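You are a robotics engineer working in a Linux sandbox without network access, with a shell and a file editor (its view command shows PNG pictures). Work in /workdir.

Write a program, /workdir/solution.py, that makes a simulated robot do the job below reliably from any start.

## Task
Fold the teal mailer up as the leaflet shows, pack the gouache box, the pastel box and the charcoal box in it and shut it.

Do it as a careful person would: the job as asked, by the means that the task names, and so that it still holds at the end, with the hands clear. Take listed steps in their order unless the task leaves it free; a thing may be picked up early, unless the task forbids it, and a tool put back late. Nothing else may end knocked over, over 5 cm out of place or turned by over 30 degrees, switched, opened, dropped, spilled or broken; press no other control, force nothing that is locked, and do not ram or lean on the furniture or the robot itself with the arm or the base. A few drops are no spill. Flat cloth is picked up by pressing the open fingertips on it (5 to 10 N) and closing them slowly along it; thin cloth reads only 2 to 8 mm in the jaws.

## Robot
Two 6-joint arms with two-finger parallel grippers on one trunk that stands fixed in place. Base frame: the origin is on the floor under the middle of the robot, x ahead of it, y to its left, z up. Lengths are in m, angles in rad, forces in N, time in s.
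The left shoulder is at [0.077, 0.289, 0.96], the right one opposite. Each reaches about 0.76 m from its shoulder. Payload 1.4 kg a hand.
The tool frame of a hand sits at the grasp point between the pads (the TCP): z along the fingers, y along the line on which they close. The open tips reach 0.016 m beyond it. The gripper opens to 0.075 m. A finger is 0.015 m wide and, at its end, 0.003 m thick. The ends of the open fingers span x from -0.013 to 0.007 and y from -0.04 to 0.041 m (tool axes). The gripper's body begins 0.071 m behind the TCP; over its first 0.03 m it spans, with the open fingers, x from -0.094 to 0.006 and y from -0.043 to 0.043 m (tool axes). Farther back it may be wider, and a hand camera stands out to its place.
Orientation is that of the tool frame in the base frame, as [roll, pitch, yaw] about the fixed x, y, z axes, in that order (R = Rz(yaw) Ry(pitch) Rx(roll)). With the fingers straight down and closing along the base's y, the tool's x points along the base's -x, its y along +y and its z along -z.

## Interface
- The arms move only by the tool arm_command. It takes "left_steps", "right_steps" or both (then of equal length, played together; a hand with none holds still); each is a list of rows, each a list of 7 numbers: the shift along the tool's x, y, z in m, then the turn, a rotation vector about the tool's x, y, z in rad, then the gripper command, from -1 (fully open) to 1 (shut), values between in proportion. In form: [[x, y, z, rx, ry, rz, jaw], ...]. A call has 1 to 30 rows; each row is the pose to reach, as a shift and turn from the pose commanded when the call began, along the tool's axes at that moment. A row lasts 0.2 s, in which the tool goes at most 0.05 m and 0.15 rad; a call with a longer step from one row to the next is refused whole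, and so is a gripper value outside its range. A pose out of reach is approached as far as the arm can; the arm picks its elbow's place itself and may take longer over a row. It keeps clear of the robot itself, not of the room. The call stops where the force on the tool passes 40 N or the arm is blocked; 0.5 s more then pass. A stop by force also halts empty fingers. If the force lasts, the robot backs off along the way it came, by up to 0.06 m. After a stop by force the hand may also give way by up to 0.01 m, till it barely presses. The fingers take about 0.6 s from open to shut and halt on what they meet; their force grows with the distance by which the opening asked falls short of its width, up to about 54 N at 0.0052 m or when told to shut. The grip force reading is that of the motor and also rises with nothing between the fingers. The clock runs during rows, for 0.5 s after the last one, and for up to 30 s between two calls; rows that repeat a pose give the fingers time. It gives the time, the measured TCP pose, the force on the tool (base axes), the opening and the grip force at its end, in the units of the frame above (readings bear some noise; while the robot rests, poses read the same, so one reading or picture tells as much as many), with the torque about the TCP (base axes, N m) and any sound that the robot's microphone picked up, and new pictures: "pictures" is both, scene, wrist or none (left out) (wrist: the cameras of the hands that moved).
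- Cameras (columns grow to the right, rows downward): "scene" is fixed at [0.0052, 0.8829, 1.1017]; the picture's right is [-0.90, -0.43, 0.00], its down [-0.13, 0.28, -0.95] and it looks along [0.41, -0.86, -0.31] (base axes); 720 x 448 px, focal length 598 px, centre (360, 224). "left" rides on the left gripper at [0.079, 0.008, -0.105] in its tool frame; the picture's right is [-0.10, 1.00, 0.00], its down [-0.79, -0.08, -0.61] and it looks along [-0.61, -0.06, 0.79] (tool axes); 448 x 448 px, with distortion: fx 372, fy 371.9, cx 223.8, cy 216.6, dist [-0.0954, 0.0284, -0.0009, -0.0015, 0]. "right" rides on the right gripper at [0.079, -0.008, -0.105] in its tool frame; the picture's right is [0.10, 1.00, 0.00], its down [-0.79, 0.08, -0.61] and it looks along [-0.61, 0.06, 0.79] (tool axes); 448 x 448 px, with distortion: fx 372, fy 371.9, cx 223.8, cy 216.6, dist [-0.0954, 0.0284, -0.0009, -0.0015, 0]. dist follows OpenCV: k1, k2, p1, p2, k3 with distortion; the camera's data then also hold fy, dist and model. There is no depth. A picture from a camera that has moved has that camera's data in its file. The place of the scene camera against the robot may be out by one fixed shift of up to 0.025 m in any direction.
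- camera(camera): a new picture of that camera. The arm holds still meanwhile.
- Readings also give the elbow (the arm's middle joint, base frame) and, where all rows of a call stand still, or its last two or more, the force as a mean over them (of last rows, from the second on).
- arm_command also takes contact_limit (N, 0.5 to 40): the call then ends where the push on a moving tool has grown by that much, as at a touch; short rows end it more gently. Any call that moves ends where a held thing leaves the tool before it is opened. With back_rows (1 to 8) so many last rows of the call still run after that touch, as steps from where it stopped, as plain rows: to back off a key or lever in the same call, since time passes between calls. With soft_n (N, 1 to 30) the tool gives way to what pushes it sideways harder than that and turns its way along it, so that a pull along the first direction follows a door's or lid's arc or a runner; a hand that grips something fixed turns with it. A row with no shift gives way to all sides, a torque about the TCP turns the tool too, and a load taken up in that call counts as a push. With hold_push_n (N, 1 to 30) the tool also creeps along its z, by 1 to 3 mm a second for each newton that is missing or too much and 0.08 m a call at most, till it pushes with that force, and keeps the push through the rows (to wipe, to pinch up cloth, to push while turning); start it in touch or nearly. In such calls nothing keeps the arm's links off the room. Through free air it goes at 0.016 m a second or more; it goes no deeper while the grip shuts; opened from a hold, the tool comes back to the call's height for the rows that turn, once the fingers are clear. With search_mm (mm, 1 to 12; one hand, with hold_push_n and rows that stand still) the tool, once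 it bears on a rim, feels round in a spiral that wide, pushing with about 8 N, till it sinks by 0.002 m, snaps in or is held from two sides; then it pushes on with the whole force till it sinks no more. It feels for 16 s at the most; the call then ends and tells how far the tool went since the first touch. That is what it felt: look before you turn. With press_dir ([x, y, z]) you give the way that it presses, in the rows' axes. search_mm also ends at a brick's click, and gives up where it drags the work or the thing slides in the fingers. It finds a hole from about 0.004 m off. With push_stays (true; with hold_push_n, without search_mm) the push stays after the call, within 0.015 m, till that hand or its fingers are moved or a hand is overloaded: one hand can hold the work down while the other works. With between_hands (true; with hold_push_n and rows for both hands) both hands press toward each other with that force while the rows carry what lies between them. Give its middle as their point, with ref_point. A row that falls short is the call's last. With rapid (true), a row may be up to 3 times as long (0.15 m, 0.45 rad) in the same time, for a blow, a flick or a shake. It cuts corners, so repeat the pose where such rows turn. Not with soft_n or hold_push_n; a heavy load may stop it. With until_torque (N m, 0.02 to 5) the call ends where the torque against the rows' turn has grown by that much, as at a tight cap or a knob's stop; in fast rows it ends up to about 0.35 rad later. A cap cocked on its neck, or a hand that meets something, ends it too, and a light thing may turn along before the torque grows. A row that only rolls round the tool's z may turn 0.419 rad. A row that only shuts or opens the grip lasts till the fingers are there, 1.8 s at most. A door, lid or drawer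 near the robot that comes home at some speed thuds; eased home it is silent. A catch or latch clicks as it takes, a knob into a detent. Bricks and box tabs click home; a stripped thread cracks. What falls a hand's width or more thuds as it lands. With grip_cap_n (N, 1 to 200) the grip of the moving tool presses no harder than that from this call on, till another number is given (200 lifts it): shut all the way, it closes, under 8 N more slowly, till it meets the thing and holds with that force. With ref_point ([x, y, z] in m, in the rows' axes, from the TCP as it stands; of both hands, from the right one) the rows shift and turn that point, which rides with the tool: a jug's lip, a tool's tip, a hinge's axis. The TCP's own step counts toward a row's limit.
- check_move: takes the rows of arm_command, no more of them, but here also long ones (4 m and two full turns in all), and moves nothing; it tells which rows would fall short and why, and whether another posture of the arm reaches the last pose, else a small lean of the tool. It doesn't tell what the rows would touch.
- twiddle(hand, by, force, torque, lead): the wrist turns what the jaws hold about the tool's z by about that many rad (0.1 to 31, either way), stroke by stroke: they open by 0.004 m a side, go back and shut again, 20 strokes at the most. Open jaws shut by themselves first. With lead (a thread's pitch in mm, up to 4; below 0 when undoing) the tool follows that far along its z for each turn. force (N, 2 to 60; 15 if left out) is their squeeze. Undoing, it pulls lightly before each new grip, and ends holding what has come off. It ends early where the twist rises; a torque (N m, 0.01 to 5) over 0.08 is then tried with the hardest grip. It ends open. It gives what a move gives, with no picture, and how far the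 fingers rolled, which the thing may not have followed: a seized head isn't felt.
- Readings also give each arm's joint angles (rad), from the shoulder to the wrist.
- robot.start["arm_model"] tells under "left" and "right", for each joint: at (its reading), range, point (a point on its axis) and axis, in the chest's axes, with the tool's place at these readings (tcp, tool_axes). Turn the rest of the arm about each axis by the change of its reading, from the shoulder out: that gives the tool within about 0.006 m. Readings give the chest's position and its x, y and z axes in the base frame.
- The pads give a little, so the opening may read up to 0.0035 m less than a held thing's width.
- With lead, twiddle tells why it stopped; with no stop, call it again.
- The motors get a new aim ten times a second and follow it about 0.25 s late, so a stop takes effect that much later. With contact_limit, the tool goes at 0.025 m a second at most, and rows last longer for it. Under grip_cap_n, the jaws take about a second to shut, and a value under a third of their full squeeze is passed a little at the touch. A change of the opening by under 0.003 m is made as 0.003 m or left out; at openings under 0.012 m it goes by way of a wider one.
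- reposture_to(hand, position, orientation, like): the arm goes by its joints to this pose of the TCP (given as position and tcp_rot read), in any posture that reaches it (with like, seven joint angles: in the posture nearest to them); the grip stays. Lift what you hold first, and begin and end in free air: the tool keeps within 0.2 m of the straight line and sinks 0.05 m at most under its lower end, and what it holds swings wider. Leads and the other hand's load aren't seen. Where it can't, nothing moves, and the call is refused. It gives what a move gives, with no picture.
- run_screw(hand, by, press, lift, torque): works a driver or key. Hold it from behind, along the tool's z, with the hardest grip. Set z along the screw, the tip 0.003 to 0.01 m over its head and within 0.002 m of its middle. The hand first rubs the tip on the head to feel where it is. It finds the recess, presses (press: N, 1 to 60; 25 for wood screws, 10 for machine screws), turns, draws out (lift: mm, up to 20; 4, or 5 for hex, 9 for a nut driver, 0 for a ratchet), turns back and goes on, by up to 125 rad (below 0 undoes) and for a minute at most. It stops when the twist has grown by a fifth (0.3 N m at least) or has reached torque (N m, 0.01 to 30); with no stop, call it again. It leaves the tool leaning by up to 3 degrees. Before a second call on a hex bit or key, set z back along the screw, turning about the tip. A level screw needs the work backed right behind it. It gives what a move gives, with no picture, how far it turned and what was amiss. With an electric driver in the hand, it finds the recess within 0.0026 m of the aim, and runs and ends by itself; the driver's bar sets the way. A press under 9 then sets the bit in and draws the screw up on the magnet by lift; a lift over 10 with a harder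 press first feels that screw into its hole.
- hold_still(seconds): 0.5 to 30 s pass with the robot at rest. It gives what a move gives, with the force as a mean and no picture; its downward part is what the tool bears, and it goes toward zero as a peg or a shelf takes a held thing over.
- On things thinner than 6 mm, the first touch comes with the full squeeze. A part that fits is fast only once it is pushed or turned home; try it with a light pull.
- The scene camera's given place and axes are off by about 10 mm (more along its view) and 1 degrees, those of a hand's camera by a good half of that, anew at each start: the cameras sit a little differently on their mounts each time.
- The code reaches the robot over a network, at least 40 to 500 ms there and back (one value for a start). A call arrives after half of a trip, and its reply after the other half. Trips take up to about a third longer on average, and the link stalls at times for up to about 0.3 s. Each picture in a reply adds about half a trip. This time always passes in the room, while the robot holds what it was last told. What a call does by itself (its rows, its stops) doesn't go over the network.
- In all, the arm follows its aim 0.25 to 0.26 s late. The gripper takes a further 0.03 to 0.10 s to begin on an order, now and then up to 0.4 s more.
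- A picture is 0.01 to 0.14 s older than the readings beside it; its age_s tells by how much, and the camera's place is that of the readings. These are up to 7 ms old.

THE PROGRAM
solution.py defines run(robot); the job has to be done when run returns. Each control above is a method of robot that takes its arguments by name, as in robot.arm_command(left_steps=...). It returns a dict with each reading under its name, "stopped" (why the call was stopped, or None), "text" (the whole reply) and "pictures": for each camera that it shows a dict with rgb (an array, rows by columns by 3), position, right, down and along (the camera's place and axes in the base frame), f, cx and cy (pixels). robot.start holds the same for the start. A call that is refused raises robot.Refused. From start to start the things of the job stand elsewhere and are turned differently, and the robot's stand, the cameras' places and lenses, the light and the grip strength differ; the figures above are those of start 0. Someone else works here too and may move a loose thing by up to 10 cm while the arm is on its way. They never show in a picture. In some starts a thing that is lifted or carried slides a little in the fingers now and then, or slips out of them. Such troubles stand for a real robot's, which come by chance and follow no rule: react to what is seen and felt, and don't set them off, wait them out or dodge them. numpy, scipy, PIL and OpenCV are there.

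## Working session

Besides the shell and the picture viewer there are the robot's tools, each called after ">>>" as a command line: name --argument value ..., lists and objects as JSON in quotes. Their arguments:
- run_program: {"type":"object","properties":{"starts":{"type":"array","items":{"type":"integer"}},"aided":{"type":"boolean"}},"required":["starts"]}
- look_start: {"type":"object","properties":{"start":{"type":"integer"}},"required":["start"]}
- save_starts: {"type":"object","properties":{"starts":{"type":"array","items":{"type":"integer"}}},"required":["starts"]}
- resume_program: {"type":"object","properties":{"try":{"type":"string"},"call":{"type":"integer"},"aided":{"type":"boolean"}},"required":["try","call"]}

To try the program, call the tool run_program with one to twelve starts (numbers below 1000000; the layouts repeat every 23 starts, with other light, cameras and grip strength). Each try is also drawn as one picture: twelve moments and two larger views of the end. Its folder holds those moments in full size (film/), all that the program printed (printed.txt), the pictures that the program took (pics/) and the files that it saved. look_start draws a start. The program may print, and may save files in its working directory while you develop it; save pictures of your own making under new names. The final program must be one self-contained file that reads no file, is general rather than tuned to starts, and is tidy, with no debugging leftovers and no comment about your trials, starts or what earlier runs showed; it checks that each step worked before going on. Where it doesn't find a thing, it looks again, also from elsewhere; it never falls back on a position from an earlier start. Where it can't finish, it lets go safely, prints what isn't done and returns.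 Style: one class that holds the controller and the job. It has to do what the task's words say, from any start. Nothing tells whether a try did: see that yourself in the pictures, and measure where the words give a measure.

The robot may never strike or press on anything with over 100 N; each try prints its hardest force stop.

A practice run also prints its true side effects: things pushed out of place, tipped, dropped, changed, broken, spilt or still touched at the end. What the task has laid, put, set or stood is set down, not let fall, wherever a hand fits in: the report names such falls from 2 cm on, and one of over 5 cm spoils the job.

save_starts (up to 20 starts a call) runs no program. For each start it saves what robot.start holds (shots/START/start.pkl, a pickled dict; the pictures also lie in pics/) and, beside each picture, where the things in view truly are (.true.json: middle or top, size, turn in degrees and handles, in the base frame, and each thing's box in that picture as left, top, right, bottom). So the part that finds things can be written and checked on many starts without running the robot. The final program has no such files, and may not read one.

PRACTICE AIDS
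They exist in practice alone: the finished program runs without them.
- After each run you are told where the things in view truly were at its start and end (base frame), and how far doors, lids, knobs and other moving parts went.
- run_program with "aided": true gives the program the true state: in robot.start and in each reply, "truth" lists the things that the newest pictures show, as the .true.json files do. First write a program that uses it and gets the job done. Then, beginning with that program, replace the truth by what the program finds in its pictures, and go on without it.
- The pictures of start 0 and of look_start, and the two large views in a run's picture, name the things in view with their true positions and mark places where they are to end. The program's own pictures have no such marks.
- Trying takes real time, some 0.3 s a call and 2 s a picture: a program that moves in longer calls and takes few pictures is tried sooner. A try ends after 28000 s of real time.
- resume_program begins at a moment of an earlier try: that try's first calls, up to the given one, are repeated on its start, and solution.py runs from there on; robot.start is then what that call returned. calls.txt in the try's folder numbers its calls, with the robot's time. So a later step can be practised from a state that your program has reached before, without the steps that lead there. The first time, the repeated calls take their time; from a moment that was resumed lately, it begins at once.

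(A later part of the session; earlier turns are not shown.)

```bash
cd /workdir && ls && wc -l fin/*.py && cat mk2 && cat dev/f2.py && cat dev/devtail.py
```

```text
__pycache__
ck
dev
fin
fin_bak10
fin_bak6
fin_bak7
fin_bak8
fin_bak9
go
go2
mk
mk2
pics
runs
shots
solution.py
src
start0
tools
view
    81 fin/00_head.py
   171 fin/10_arm.py
   134 fin/20_card.py
   122 fin/30_view.py
    74 fin/32_things.py
   235 fin/40_keys.py
    79 fin/42_push.py
    98 fin/50_state.py
   199 fin/52_move.py
    68 fin/54_see.py
    63 fin/55_fit.py
    61 fin/55_search.py
    76 fin/56_survey.py
    92 fin/57_room.py
    74 fin/58_look.py
    51 fin/60_plan.py
   105 fin/62_shift.py
   285 fin/64_boxes.py
   270 fin/70_fold.py
   133 fin/80_job.py
  2471 total
#!/bin/bash
# ./mk2 dev/fN.py : final sources + dev tail + experiment
cd /workdir; cat fin/[0-8]*.py dev/devtail.py "$@" > solution.py; python3 -m py_compile solution.py
def exp(c):
    c.do()

# ======================================================== development only
import pickle, traceback, sys, glob, time
np.set_printoptions(precision=3, suppress=True, linewidth=200)
TRUE_NAME = {n: (n + ' wall' if n.split()[-1] in ('front', 'back', 'outer', 'inner') else n.replace('top', 'wall top')) for n in CREASES}
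TRUE_NAME.update({'tuck': 'tuck flap', 'left wing': 'left lid wing', 'right wing': 'right lid wing'})
SHORT = {n: ''.join(w[0] for w in n.split()) if ' ' in n else n[0].upper() for n in CREASES}
def plain(v):
    if isinstance(v, (Key, Block)): return ('@' + type(v).__name__, *v)
    if isinstance(v, dict): return {k: plain(x) for k, x in v.items()}
    if isinstance(v, list): return [plain(x) for x in v]
    return v
def fancy(v):
    if isinstance(v, tuple) and v and isinstance(v[0], str) and v[0][0] == '@': return globals()[v[0][1:]](*v[1:])
    if isinstance(v, dict): return {k: fancy(x) for k, x in v.items()}
    if isinstance(v, list): return [fancy(x) for x in v]
    return v
def print(*a): DEV.say('!!', *a)
class Dev(MailerJob):
    TRUST = False
    def __init__(self, robot):
        global DEV
        DEV = self
        self.calls, self.truth, self.fresh, self.log, self.looks, self.marks, self.t0, self.gauge, self.shown, self.seenat = 0, {}, [], [], [], {}, time.time(), None, {}, {}
        self.out = open('log.txt', 'w')
        super().__init__(robot); self.note(robot.start)
    def say(self, *a): self.out.write(' '.join(map(str, a)) + '\n'); self.out.flush()
    def note(self, r):
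        self.fresh = [t['name'].replace('teal mailer ', '') for t in r.get('truth', [])]
        for n, t in zip(self.fresh, r.get('truth', [])):
            if n in self.truth and n.split()[-1] in ('box', 'mailer') and math.dist(t['centre'], self.truth[n]['centre']) > .02 and n.split()[0] not in getattr(self, 'step', '') and not (n == 'teal mailer' and getattr(self, 'step', '')[:4] in ('push', 'carr')): self.say('   JUMP', n, self.calls, np.round(np.subtract(t['centre'], self.truth[n]['centre']) / MM))
        self.truth.update(zip(self.fresh, r.get('truth', []))); self.seenat.update({n: self.calls for n in self.fresh})
        if r.get('heard'): self.say('   heard', r['heard'], self.calls)
        if r.get('stopped'): self.say('   stop', self.calls, r['stopped'][11:].split(';')[0][:90])
    def call(self, control, **kw):
        r = super().call(control, **kw); self.calls += 1; self.note(r); return r
    def snap(self, hand):
        v = super().snap(hand); pic = dict(self.reply['pictures'][hand]); pic['rgb'] = cv2.imencode('.png', np.asarray(pic['rgb']))[1]
        self.log.append(dict(call=self.calls, hand=hand, picture=pic, p=v.p, R=v.R, opening=v.opening, other=v.other_arm)); v.n = len(self.log) - 1
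        return v
    def true_place(self, name='teal mailer'):
        t = self.truth[name]; p = np.array([*t['centre'][:2], t['yaw'] * DEG])
        if self.gauge is None: return p
        a, b = self.gauge; q = b + Rz(b[2] - a[2]) @ (p - a)
        return np.r_[q[:2], wrap(q[2] + 1.) - 1.]
    def true_angles(self):
        return {n: self.truth[TRUE_NAME[n]]['now'] for n in CREASES if TRUE_NAME[n] in self.truth}
    def get_bearings(self):
        super().get_bearings()
        if self.truth:
            self.gauge = (self.true_place(), self.x[PLACE].copy())
            self.say('boxes', {n: ((p - self.true_place(n + ' box'))[:2] / MM).round() for n, p in self.boxes.items() if n + ' box' in self.truth})
    def look(self, hand, least=2):
        n0, x0, P0, c0 = len(self.log), self.x.copy(), self.P.copy(), self.calls
        super().look(hand, least); f = lambda v: ','.join(f'{x:.0f}' for x in v)
        s = f'   look {len(self.looks)} {hand[0]}{len(self.log) - n0} m{self.ratio:.2f} c{self.cover:.2f} @{f(self.x[PLACE] / (MM, MM, DEG))}'
        entry = dict(views=list(range(n0, len(self.log))), x0=x0, P0=P0, x=self.x.copy(), P=self.P.astype(np.float32), step=getattr(self, 'step', ''))
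        if self.truth:
            self.call('camera', camera='scene'); p, A = self.true_place(), self.true_angles(); t = self.truth['teal mailer']
            entry.update(place=p, angles=A, stale=[n for n in A if self.seenat[TRUE_NAME[n]] <= c0], tilt=t['tilt'])
            d = self.x[PLACE] - p; s += f' err {f((d[0] / MM, d[1] / MM, wrap(d[2]) / DEG))}' + (f' tilt{t["tilt"]}' if t['tilt'] else '')
            for n, a in A.items():
                if abs(a - self.shown.get(n, 0)) > 2.5 or abs(a - self.angle(n)) > 4:
                    s += f' {SHORT[n]}={a:.0f}' + ('?' if n in entry['stale'] else '') + (f'({self.angle(n):.0f})' if abs(a - self.angle(n)) > 2 else ''); self.shown[n] = a
            bad = np.linalg.norm(d[:2]) > .006 or abs(wrap(d[2])) > 3 * DEG or any(abs(a - self.angle(n)) > 10 for n, a in A.items() if n not in entry['stale'] and n.split()[-1] not in ('top', 'inner'))
            if bad: s += ' BAD'
            if self.TRUST is True or (self.TRUST and bad):
                self.x[ARM['left']], self.x[ARM['right']] = x0[ARM['left']], x0[ARM['right']]; self.P = P0.copy()
                self.assume(PLACE, p, (.001, .001, .005)); self.assume(np.arange(POSE.start + 2, POSE.start + 5), 0, 1e-4)
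                self.expect({n: a for n, a in A.items() if n not in entry['stale']}, 1)
                self.expect({n: x0[ANGLE[n]] / DEG for n in entry['stale']}, 3)
        else:
            for n in CREASES:
                if abs(self.angle(n) - self.shown.get(n, 0)) > 3: s += f' {SHORT[n]}={self.angle(n):.0f}'; self.shown[n] = self.angle(n)
        self.looks.append(entry); self.say(s)
    def evidence(self, views, found):
        r = super().evidence(views, found); self.places or self.say('calibration', np.round(r, 2)); self.ratio, self.cover, self.nexp = *r, len(found.expected); return r
    def glance(self, hand):
        try: super().glance(hand)
        finally: self.say(f'   glance #{len(self.log) - 1} n{self.nexp} m{self.ratio:.2f} c{self.cover:.2f}')
    def sight_box(self, name, view, reach):
        ok = super().sight_box(name, view, reach); e = ''
        if ok and name + ' box' in self.fresh: d = self.boxes[name] - self.true_place(name + ' box'); e = f'err {d[0] / MM:.0f},{d[1] / MM:.0f},{wrap(2 * d[2]) / 2 / DEG:.0f}'
        self.say(f'   {name} #{view.n} s{self.last_score:.2f}', e); return ok
    def change(self, *a):
        r = super().change(*a); self.out.write(f' ~{r:.2f}'); return r
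    def see_box(self, *a, **kw):
        r = super().see_box(*a, **kw); self.last_score = r[0]; return r
    def until(self, what, done, step, tries=5):
        def marked():
            self.mark(); step()
        return super().until(what, done, marked, tries)
    def mark(self):
        d = {k: v for k, v in self.__dict__.items() if k not in ('robot', 'log', 'looks', 'marks', 'out', 't0', 'reply', 'last_view')}
        d['reply'] = {k: v for k, v in self.reply.items() if k != 'pictures'}
        d['last_view'] = {h: SimpleNamespace(**{k: x for k, x in vars(v).items() if k not in ('rgb', 'light', 'tint', 'teal', 'hidden')}) for h, v in self.last_view.items()}
        self.marks[self.calls] = pickle.dumps(plain(d)); self.say(f'#{self.calls}')
    def restore(self, run, call):
        L = pickle.load(open(glob.glob(f'/workdir/runs/{run}')[0] + '/log.pkl', 'rb')); self.__dict__.update(fancy(pickle.loads(L['marks'][call])))
    def tips(self, tag, *hands):
        o, Q = self.mailer(); f = lambda v: ','.join(f'{x:.0f}' for x in v); s = f'      {tag} #{self.calls}'
        for h in hands:
            k = self.where(h); s += f' {h[0]}:{f((k.tip - o) @ Q / MM)} lag {f((self.aim[h].tip - k.tip) @ Q / MM)} w{k.width / MM:.1f}'
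        if self.truth:
            self.call('camera', camera='scene'); d = self.true_place() - self.x[PLACE]; s += f' | {f(d @ Q / (MM, MM, DEG))} t{self.truth["teal mailer"]["tilt"]}'
            for n, a in self.true_angles().items():
                if abs(a - self.shown.get(n, 0)) > 2: s += f' {SHORT[n]}={a:.0f}'; self.shown[n] = a
            s += ' [{front:.1f} {back:.1f}]'.format(**self.true_angles())
        self.say(s)
    VERBOSE = False
    def move(self, hand, *keys, **kw):
        self.depth = getattr(self, 'depth', 0) + 1
        try: super().move(hand, *keys, **kw)
        finally: self.depth -= 1
        if self.VERBOSE and not self.depth: self.tips('', hand)
    def save(self):
        pickle.dump(dict(views=self.log, looks=self.looks, marks=self.marks, x=self.x, P=self.P, truth=self.truth), open('log.pkl', 'wb'))
def traced(name):
    inner = getattr(Dev, name)
    def outer(self, *a, **kw):
        self.step = name + ' ' + ' '.join(str(x) for x in a if isinstance(x, (str, bool, int))); self.say(' ', self.step); return inner(self, *a, **kw)
    setattr(Dev, name, outer)
for _n in 'push carry pinch_up raise_walls take_hold fold_ears lean_lid fold_side wipe_again press_side fold_wing fold_tuck shut move_box draw_near survey'.split(): traced(_n)
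def run(robot):
    c = Dev(robot)
    try: exp(c)
    except Exception: c.say(traceback.format_exc()[-900:])
    if c.truth: c.say('END', ' '.join(f'{SHORT[n]}={a:.0f}' for n, a in c.true_angles().items()))
    c.say('calls', c.calls, 'robot time', c.reply['time'], 'real', round(time.time() - c.t0), 'done:', c.finished[-1:]); c.save()
```

```bash
cd /workdir && cat fin/00_head.py fin/10_arm.py fin/20_card.py
```

```text
"""Folds the teal mailer, packs the three boxes in it and shuts it.

Lengths are in metres and angles in radians, unless a name or a comment says otherwise.
"""
import math
import re
from collections import namedtuple
from contextlib import contextmanager, suppress
from functools import partial
from types import SimpleNamespace

import cv2
import numpy as np
from scipy.linalg import block_diag
from scipy.spatial import cKDTree
from scipy.spatial.transform import Rotation

MM, DEG = 0.001, math.pi / 180
TABLE_Z = 0.74
HANDS = ("left", "right")
OTHER = {"left": "right", "right": "left"}
SIDE = {"left": 1.0, "right": -1.0}
UP = np.array([0.0, 0.0, 1.0])


class NoWay(RuntimeError):
    """An arm finds no free way to its aim."""


def Rx(a):
    c, s = math.cos(a), math.sin(a)
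    return np.array([[1, 0, 0], [0, c, -s], [0, s, c]])


def Ry(a):
    c, s = math.cos(a), math.sin(a)
    return np.array([[c, 0, s], [0, 1, 0], [-s, 0, c]])


def Rz(a):
    c, s = math.cos(a), math.sin(a)
    return np.array([[c, -s, 0], [s, c, 0], [0, 0, 1]])


def turn(vector):
    vector = np.array(vector, float)
    return Rotation.from_rotvec(vector.reshape(-1, 3)).as_matrix().reshape(vector.shape + (3,))


def turn_vector(R):
    return Rotation.from_matrix(R).as_rotvec()


def unit(v):
    v = np.asarray(v, float)
    return v / np.linalg.norm(v, axis=-1, keepdims=True)


def wrap(a):
    return (a + math.pi) % (2 * math.pi) - math.pi


def transposed(M):
    return np.swapaxes(M, -1, -2)


def least_gaps(a, a_radii, b, b_radii):
    """For each ball of a, the gap to the nearest ball of b."""
    squares = (a ** 2).sum(-1)[..., None] + (b ** 2).sum(-1)[..., None, :] - 2 * a @ transposed(b)
    return (np.sqrt(np.maximum(squares, 0)) - b_radii).min(-1) - a_radii


Block = namedtuple("Block", "centre axes half")


def block_gap(block, points):
    """How far points are from a block; less than zero within it."""
    d = np.abs((points - block.centre) @ block.axes) - block.half
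    return np.linalg.norm(np.maximum(d, 0), axis=-1) + np.minimum(d.max(-1), 0)


# ---------------------------------------------------------------- the arms

DOWN = np.diag([-1.0, 1.0, -1.0])
SHOULDER_Z, BASE_X, BASE_Y, SHOULDER_OUT = 0.96, 0.06, 0.3, 0.02
UPPER, FORE, FORE_UP, WRIST, HAND, CRANK = 0.264, 0.245, 0.06, 0.074, 0.1662, 0.044
Q_LOW = np.array([-2.58, -1.536, -1.536, -3.107, -1.536, -2.059])
Q_HIGH = np.array([2.58, 2.059, 1.483, -0.035, 1.536, 2.059])
OPENING = 0.075
TIP = np.array([0.006, 0.0, 0.0155])  # the end of the shut fingers, in tool axes
EYE, SIGHT = np.array([0.079, 0, -0.105]), unit((-0.39, 0, 0.92))  # the camera, and its look past the fingertips
STIFFNESS = np.array([80.0, 80, 80, 10, 10, 10])  # of the joints, N m / rad
PLATFORM = Block(np.array([0, 0, 0.847]), np.eye(3), np.array([0.157, 1, 0.047]))
LINKS = ((SHOULDER_OUT, 0, 0), (0, 0, UPPER), (FORE, 0, FORE_UP), (0, 0, -WRIST), (0, 0, 0), (-CRANK, 0, -HAND))


def about(axis, angle):
    """Rotation matrices about the x, y or z axis (0, 1, 2), for an array of angles."""
    R = np.zeros(np.shape(angle) + (3, 3))
    i, j = (axis + 1) % 3, (axis + 2) % 3
    R[..., axis, axis], R[..., i, i], R[..., j, i] = 1, np.cos(angle), np.sin(angle)
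    R[..., j, j], R[..., i, j] = R[..., i, i], -R[..., j, i]
    return R


def chain(hand, q):
    """Points on the six joint axes, the axes, and the tool's place and axes."""
    p, R = np.zeros(q.shape[:-1] + (3,)) + (BASE_X, SIDE[hand] * BASE_Y, SHOULDER_Z), np.eye(3)
    points, axes = [], []
    for k, axis in enumerate((2, 1, 1, 1, 0, 2)):
        R = R @ about(axis, q[..., k])
        points.append(p)
        axes.append(R[..., axis])
        p = p + R @ LINKS[k]
    return np.stack(points, -2), np.stack(axes, -2), p, R @ DOWN


def solve_arm(hand, p, R):
    """Joint angles for tool poses, and the least room that is left in their ranges."""
    w = p - CRANK * R[..., 0] - HAND * R[..., 2] - (BASE_X, SIDE[hand] * BASE_Y, SHOULDER_Z)
    q0 = np.arctan2(w[..., 1], w[..., 0])
    M = about(2, -q0) @ R @ DOWN
    pitch = np.arctan2(M[..., 0, 2], M[..., 2, 2])
    x = np.hypot(w[..., 0], w[..., 1]) - SHOULDER_OUT + WRIST * np.sin(pitch)
    z = w[..., 2] + WRIST * np.cos(pitch)
    fore, d = math.hypot(FORE, FORE_UP), np.hypot(x, z)
    bend = np.arccos(np.clip((d * d - UPPER ** 2 - fore ** 2) / (2 * UPPER * fore), -1, 1))
    q1 = np.arctan2(x, z) - np.arctan2(fore * np.sin(bend), UPPER + fore * np.cos(bend))
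    q2 = bend - math.atan2(FORE, FORE_UP)
    q = np.stack([q0, q1, q2, pitch - q1 - q2, np.arcsin(np.clip(-M[..., 1, 2], -1, 1)),
                  np.arctan2(M[..., 1, 0], M[..., 1, 1])], -1)
    return q, np.minimum(np.minimum(q - Q_LOW, Q_HIGH - q).min(-1), (UPPER + fore - d) * 10)


def hand_axes(heading, lean=0.0, roll=0.0):
    """Fingers down, the hand's bulk toward `heading`, the tips leaning toward it and rolled to its left (degrees)."""
    return about(2, np.radians(heading)) @ about(0, np.radians(roll)) @ about(1, -np.radians(lean)) @ DOWN


def hand_balls():
    """Balls that fill a shut hand (tool axes), their radii, and the side to which each moves as it opens."""
    balls = []
    for z, thick, heel, count in ((14.5, 3, -6, 3), (8, 4, -11, 4), (0, 5, -17, 5), (-10, 7.5, -25, 5), (-20, 10, -32, 5),
                                  (-32, 15, -43, 4), (-45, 21, -58, 4), (-60, 27, -82, 5)):
        balls += [(x, s * thick / 2, z, thick / 2, s) for x in np.linspace(heel, 7 - thick / 2, count) for s in (-1, 1)]
    balls += [(x, y, -75, 11, 0) for x in (-80, -56, -32, -7) for y in (-34, -12, 12, 34)]
    balls += [(-44, 0, z, 31, 0) for z in (-108, -136, -165)]
    balls += [(5, 0, -100, 11, 0), (28, 0, -106, 9, 0), (50, 0, -110, 9, 0), (76, 0, -110, 21, 0)]
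    balls = np.array(balls)
    return balls[:, :3] * MM, balls[:, 3] * MM, balls[:, 4:] * (0, 0.5, 0)


BALLS, BALL_RADII, BALL_TRAVEL = hand_balls()
ARM_BALLS = ((4, 5, 0, 0.033), (3, 4, 0, 0.037), (3, 4, 0.5, 0.037), (2, 3, 0.8, 0.042), (2, 3, 0.6, 0.045),
             (2, 3, 0.4, 0.05), (2, 3, 0.2, 0.05), (2, 3, 0, 0.05))  # between which joints, how far along, radius
BODY_RADII = np.r_[BALL_RADII, 0.031, 0.031, [ball[3] for ball in ARM_BALLS]]
OUTER_BALLS = np.r_[0, 1, 4, 5, 34, 35, 52, 53, 60, 61, 68:74, 76:87:3, 77, 83, 86:len(BODY_RADII)]  # enough for its outline


def body_balls(hand, q, opening):
    """Centres of the balls that fill a hand, its wrist and its forearm."""
    points, axes, p, R = chain(hand, q)
    local = BALLS + BALL_TRAVEL * np.asarray(opening)[..., None, None]
    arm = [points[..., 4, :] + out * axes[..., 4, :] for out in (0.04, 0.07)]
    arm += [points[..., a, :] * (1 - share) + points[..., b, :] * share for a, b, share, _ in ARM_BALLS]
    return np.concatenate([p[..., None, :] + local @ transposed(R), np.stack(arm, -2)], -2)


def cross_matrix(v):
    return np.array([[0, -v[2], v[1]], [v[2], 0, -v[0]], [-v[1], v[0], 0]])


# What makes a hand lie off its reading: joint offsets, sag under gravity, a shift, a lean, a slow
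# warp over the table, and the camera's seat on the hand (turn, shift). Expected values and spreads.
ERROR_MEAN = np.r_[np.zeros(6), [0, 2e-3, 3e-3, 12e-3, 12e-3, 0.1], np.zeros(21)]
ERROR_SPREAD = np.r_[[0.012, 0.02, 0.02, 0.07, 0.012, 0.018], [1e-6, 2e-3, 2e-3, 0.012, 0.012, 0.08],
                     [0.012] * 3, [0.012] * 3, [0.012] * 9, [0.009] * 3, [0.008] * 3]
N_ERROR = len(ERROR_MEAN)


def error_terms(hand, p, R):
    """Matrix from an arm's error terms to the turn and shift of its tool, for a pose as it is read."""
    points, axes, _, _ = chain(hand, solve_arm(hand, p, R)[0])
    links = (points[..., 1:5, :] + points[..., 2:, :]) / 2
    centres = np.concatenate([points[..., :1, :], links, (p - R @ (0.04, 0, 0.11))[..., None, :]], -2)
    borne = np.triu(np.ones((6, 6))) * -9.81 * np.array([0, 1.2, 0.9, 0.4, 0.35, 0.7])
    moment = borne @ centres - points * borne.sum(1)[:, None]
    torque = axes[..., 0] * moment[..., 1] - axes[..., 1] * moment[..., 0]
    F = np.zeros(p.shape[:-1] + (6, N_ERROR))
    F[..., :3, :6], F[..., 3:, :6] = transposed(axes), transposed(np.cross(axes, p[..., None, :] - points))
    F[..., 6:12] = F[..., :6] * torque[..., None, :]
    F[..., 3:, 12:15] = F[..., :3, 15:18] = np.eye(3)
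    for i in range(3):
        F[..., 3 + i, 18 + 3 * i:21 + 3 * i] = p - (0.38, 0.05, 0.78)
    return F


def stiffness_at(hand, q, point):
    """Force per shift at a point of the hand."""
    points, axes, _, _ = chain(hand, q)
    J = np.cross(axes, point - points)
    return np.linalg.inv(J.T @ (J / STIFFNESS[:, None]))


# A key is an aim for a hand: the middle between its fingertips, its axes, its opening, whether it
# grips, and the force with which it presses.
Key = namedtuple("Key", "tip R width grip force")


def key(place, R, width=0.0, finger=0, grip=False, force=(0, 0, 0)):
    """A key from mm; with `finger` (1 or -1), `place` is meant for the tip of that finger."""
    tip = np.array(place, float) - finger * R[..., 1] * (width / 2 + 1)
    return Key(tip * MM, R, width * MM, grip, np.array(force, float))


def shifted(k, *by):
    """The key moved by so many mm, without its force."""
    return k._replace(tip=k.tip + np.array(by) * MM, force=np.zeros(3))


def pressing(k, newtons):
    return k._replace(force=-newtons * UP)


def bearing_down(k, newtons):
    """The key pressing down, and a little along its fingers, which spares the wrist."""
    return k._replace(force=newtons * (0.35 * k.R[:, 2] * (1, 1, 0) - UP))


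def opened(k, width):
    return k._replace(width=width * MM, grip=False)


def moved(k, origin, axes):
    return k._replace(tip=origin + axes @ k.tip, R=axes @ k.R, force=axes @ k.force)


def swung(k, about_point, degrees):
    """The key turned about a point (mm) by a rotation vector."""
    Q, at = turn(np.array(degrees) * DEG), np.array(about_point) * MM
    return k._replace(tip=at + Q @ (k.tip - at), R=Q @ k.R)


def mirrored(k):
    flip = np.array([-1.0, 1, 1])
    return k._replace(tip=flip * k.tip, R=flip[:, None] * k.R * (1, -1, 1), force=flip * k.force)


def joints_at(hand, k):
    return solve_arm(hand, k.tip - k.R @ TIP, k.R)


# ---------------------------------------------------------------- the mailer
# The mailer's own axes: u along its length, v from the front wall to the lid, z up from the table.
# Its panels are given as they lie in the flat blank, in mm; the right half is mirrored for the left.

CARD = 3 * MM


def blank_panels():
    """Name -> (parent, point on the crease, crease axis, outline, which outline edges are cut)."""
    def whole(half):
        return half + [(-u, v) for u, v in half[::-1]]

    panels = {
        "base": (None, (0, 0), (1, 0), whole([(98.4, -59), (98.4, 59)]), ""),
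        "front": ("base", (0, -59), (-1, 0),
                  whole([(3, -114.9), (8, -118), (11, -125.5), (95, -125.5), (95, -59)]), "ccc...ccc."),
        "back": ("base", (0, 59), (1, 0), whole([(95, 59), (95, 126)]), ""),
        "lid": ("back", (0, 126), (1, 0), whole([(87, 126), (87, 241)]), ""),
        "tuck": ("lid", (0, 241), (1, 0),
                 whole([(82, 241), (82, 280), (80.5, 288), (76, 294.5), (69.5, 299), (62, 300.5)]), "c" * 11),
    }
    ear = [(95, 62), (146, 62), (149, 65), (149, 107.5), (123.5, 121.8), (95, 123.8)]
    sides = {
        "outer": ("base", 98.4, [(98.4, -60), (165.4, -60), (165.4, 60), (98.4, 60)], "c.c."),
        "top": ("outer", 165.4, [(165.4, -55.5), (172, -55.5), (172, 55.5), (165.4, 55.5)], "c.c."),
        "inner": ("top", 172, [(172, -55.5), (236.5, -53.5), (236.5, -43), (236.5, -18), (236.5, 18), (236.5, 43),
                               (236.5, 53.5), (172, 55.5)], "cc.c.cc."),
        "front ear": ("front", 95, [(u, -v) for u, v in ear[::-1]], "ccccc."),
        "back ear": ("back", 95, ear, "ccccc."),
        "wing": ("lid", 87, [(87, 128), (100, 130.5), (110, 135), (120, 143), (130, 155), (144, 176), (144, 213),
                             (87, 233)], "ccccccc."),
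    }
    for side, s in (("left", -1), ("right", 1)):
        for name, (parent, u, outline, cut) in sides.items():
            parent = parent if parent in panels else f"{side} {parent}"
            if s < 0:
                outline, cut = [(-a, b) for a, b in outline[::-1]], cut[-2::-1] + cut[-1]
            panels[f"{side} {name}"] = (parent, (s * u, 0), (0, -s), outline, cut)
    return {name: (parent, np.array([*at, 1.5]) * MM, np.array([*axis, 0.0]), np.array(outline) * MM, cut)
            for name, (parent, at, axis, outline, cut) in panels.items()}


PANELS = blank_panels()
CREASES = [name for name in PANELS if name != "base"]
SLOTS = [np.array([(94, 19), (89.3, 19), (89.3, 43), (94, 43)])[::su * sv] * (su * MM, sv * MM)
         for su in (1, -1) for sv in (1, -1)]


def panel_frames(angles):
    """Where the points of the flat blank go at crease angles (an array, or degrees by name): name -> (R, shift)."""
    if isinstance(angles, dict):
        angles = np.array([angles.get(name, 0.0) for name in CREASES]) * DEG
    frames = {"base": (about(0, 0 * angles[..., 0]), 0 * angles[..., :3])}
    for k, name in enumerate(CREASES):
        parent, at, axis, _, _ = PANELS[name]
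        R, t = frames[parent]
        Q = R @ about(int(axis[0] == 0), axis.sum() * angles[..., k])
        frames[name] = (Q, t + (R - Q) @ at)
    return frames


def panel_corners(angles):
    """The corners of all panels, one panel after the other, in the mailer's axes."""
    return np.concatenate([t[..., None, :] + np.insert(PANELS[name][3], 2, CARD / 2, 1) @ transposed(R)
                           for name, (R, t) in panel_frames(angles).items()], -2)


CORNER_ENDS = np.cumsum([len(panel[3]) for panel in PANELS.values()])[:-1]


def edge_samples(step=4 * MM):
    """Points along the cut edges and creases, their outward normals, the panel of each, and which are on a crease."""
    edges = [("base", slot[i], slot[(i + 1) % 4], False) for slot in SLOTS for i in (1, 3)]
    for name, (parent, at, axis, outline, cut) in PANELS.items():
        for i, (a, b) in enumerate(zip(outline, np.roll(outline, -1, 0))):
            crease = parent is not None and np.abs(np.cross(np.c_[[a, b], [at[2]] * 2] - at, axis)).max() < 1e-6
            if crease or cut[i:i + 1] == "c":
                edges.append((name, a, b, crease))
    samples = []
    for name, a, b, crease in edges:
        count, along = max(1, int(np.linalg.norm(b - a) / step)), unit(b - a)
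        samples += [([*(a + (b - a) * (k + 0.5) / count), CARD / 2], [along[1], -along[0], 0.0], name, crease)
                    for k in range(count)]
    return map(np.array, zip(*samples))


EDGE_POINTS, EDGE_NORMALS, EDGE_OWNERS, EDGE_CREASES = edge_samples()


def convex(outline):
    return cv2.convexHull(outline.astype(np.float32))[:, 0].astype(float)


def borders(polygon):
    """Outward normals and offsets of the sides of a convex polygon."""
    normals = unit((np.roll(polygon, -1, 0) - polygon)[:, ::-1] * (1, -1))
    return normals, (normals * polygon).sum(1)


BORDERS = {name: borders(convex(panel[3])) for name, panel in PANELS.items()}


def panel_gap(name, points):
    """How far points, given in a panel's flat axes, are from it."""
    normals, offsets = BORDERS[name]
    beside, off = (points[..., :2] @ normals.T - offsets).max(-1), np.abs(points[..., 2] - CARD / 2) - CARD / 2
    return np.hypot(np.maximum(beside, 0), np.maximum(off, 0)) + np.minimum(np.maximum(beside, off), 0)


def panel_hit(name, eye, points):
    """At which share of the way to each point a look from the eye meets a panel; all in the panel's flat axes."""
    rise = points[:, 2] - eye[2]
    share = (CARD / 2 - eye[2]) / np.where(np.abs(rise) < 1e-9, 1e-9, rise)
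    hit = eye[:2] + share[:, None] * (points[:, :2] - eye[:2])
    return np.where((share > 0) & (hit @ BORDERS[name][0].T < BORDERS[name][1] + 0.7 * MM).all(1), share, np.inf)


def rim(angles):
    """Points all round the mailer, in its axes; the first four are the corners of its base."""
    frames = panel_frames(angles)
    edges = [frames[name][0] @ point + frames[name][1] for name, point in zip(EDGE_OWNERS[::13], EDGE_POINTS[::13])]
    return np.r_[panel_corners(angles), edges]


def placed(places):
    """The mailer's origin and axes for places (x, y, turn) on the table."""
    places = np.asarray(places, float)
    return places * (1, 1, 0) + TABLE_Z * UP, about(2, places[..., 2])


def place_distance(a, b):
    return np.linalg.norm((np.asarray(a) - b) * (1, 1, 0.17), axis=-1)
```

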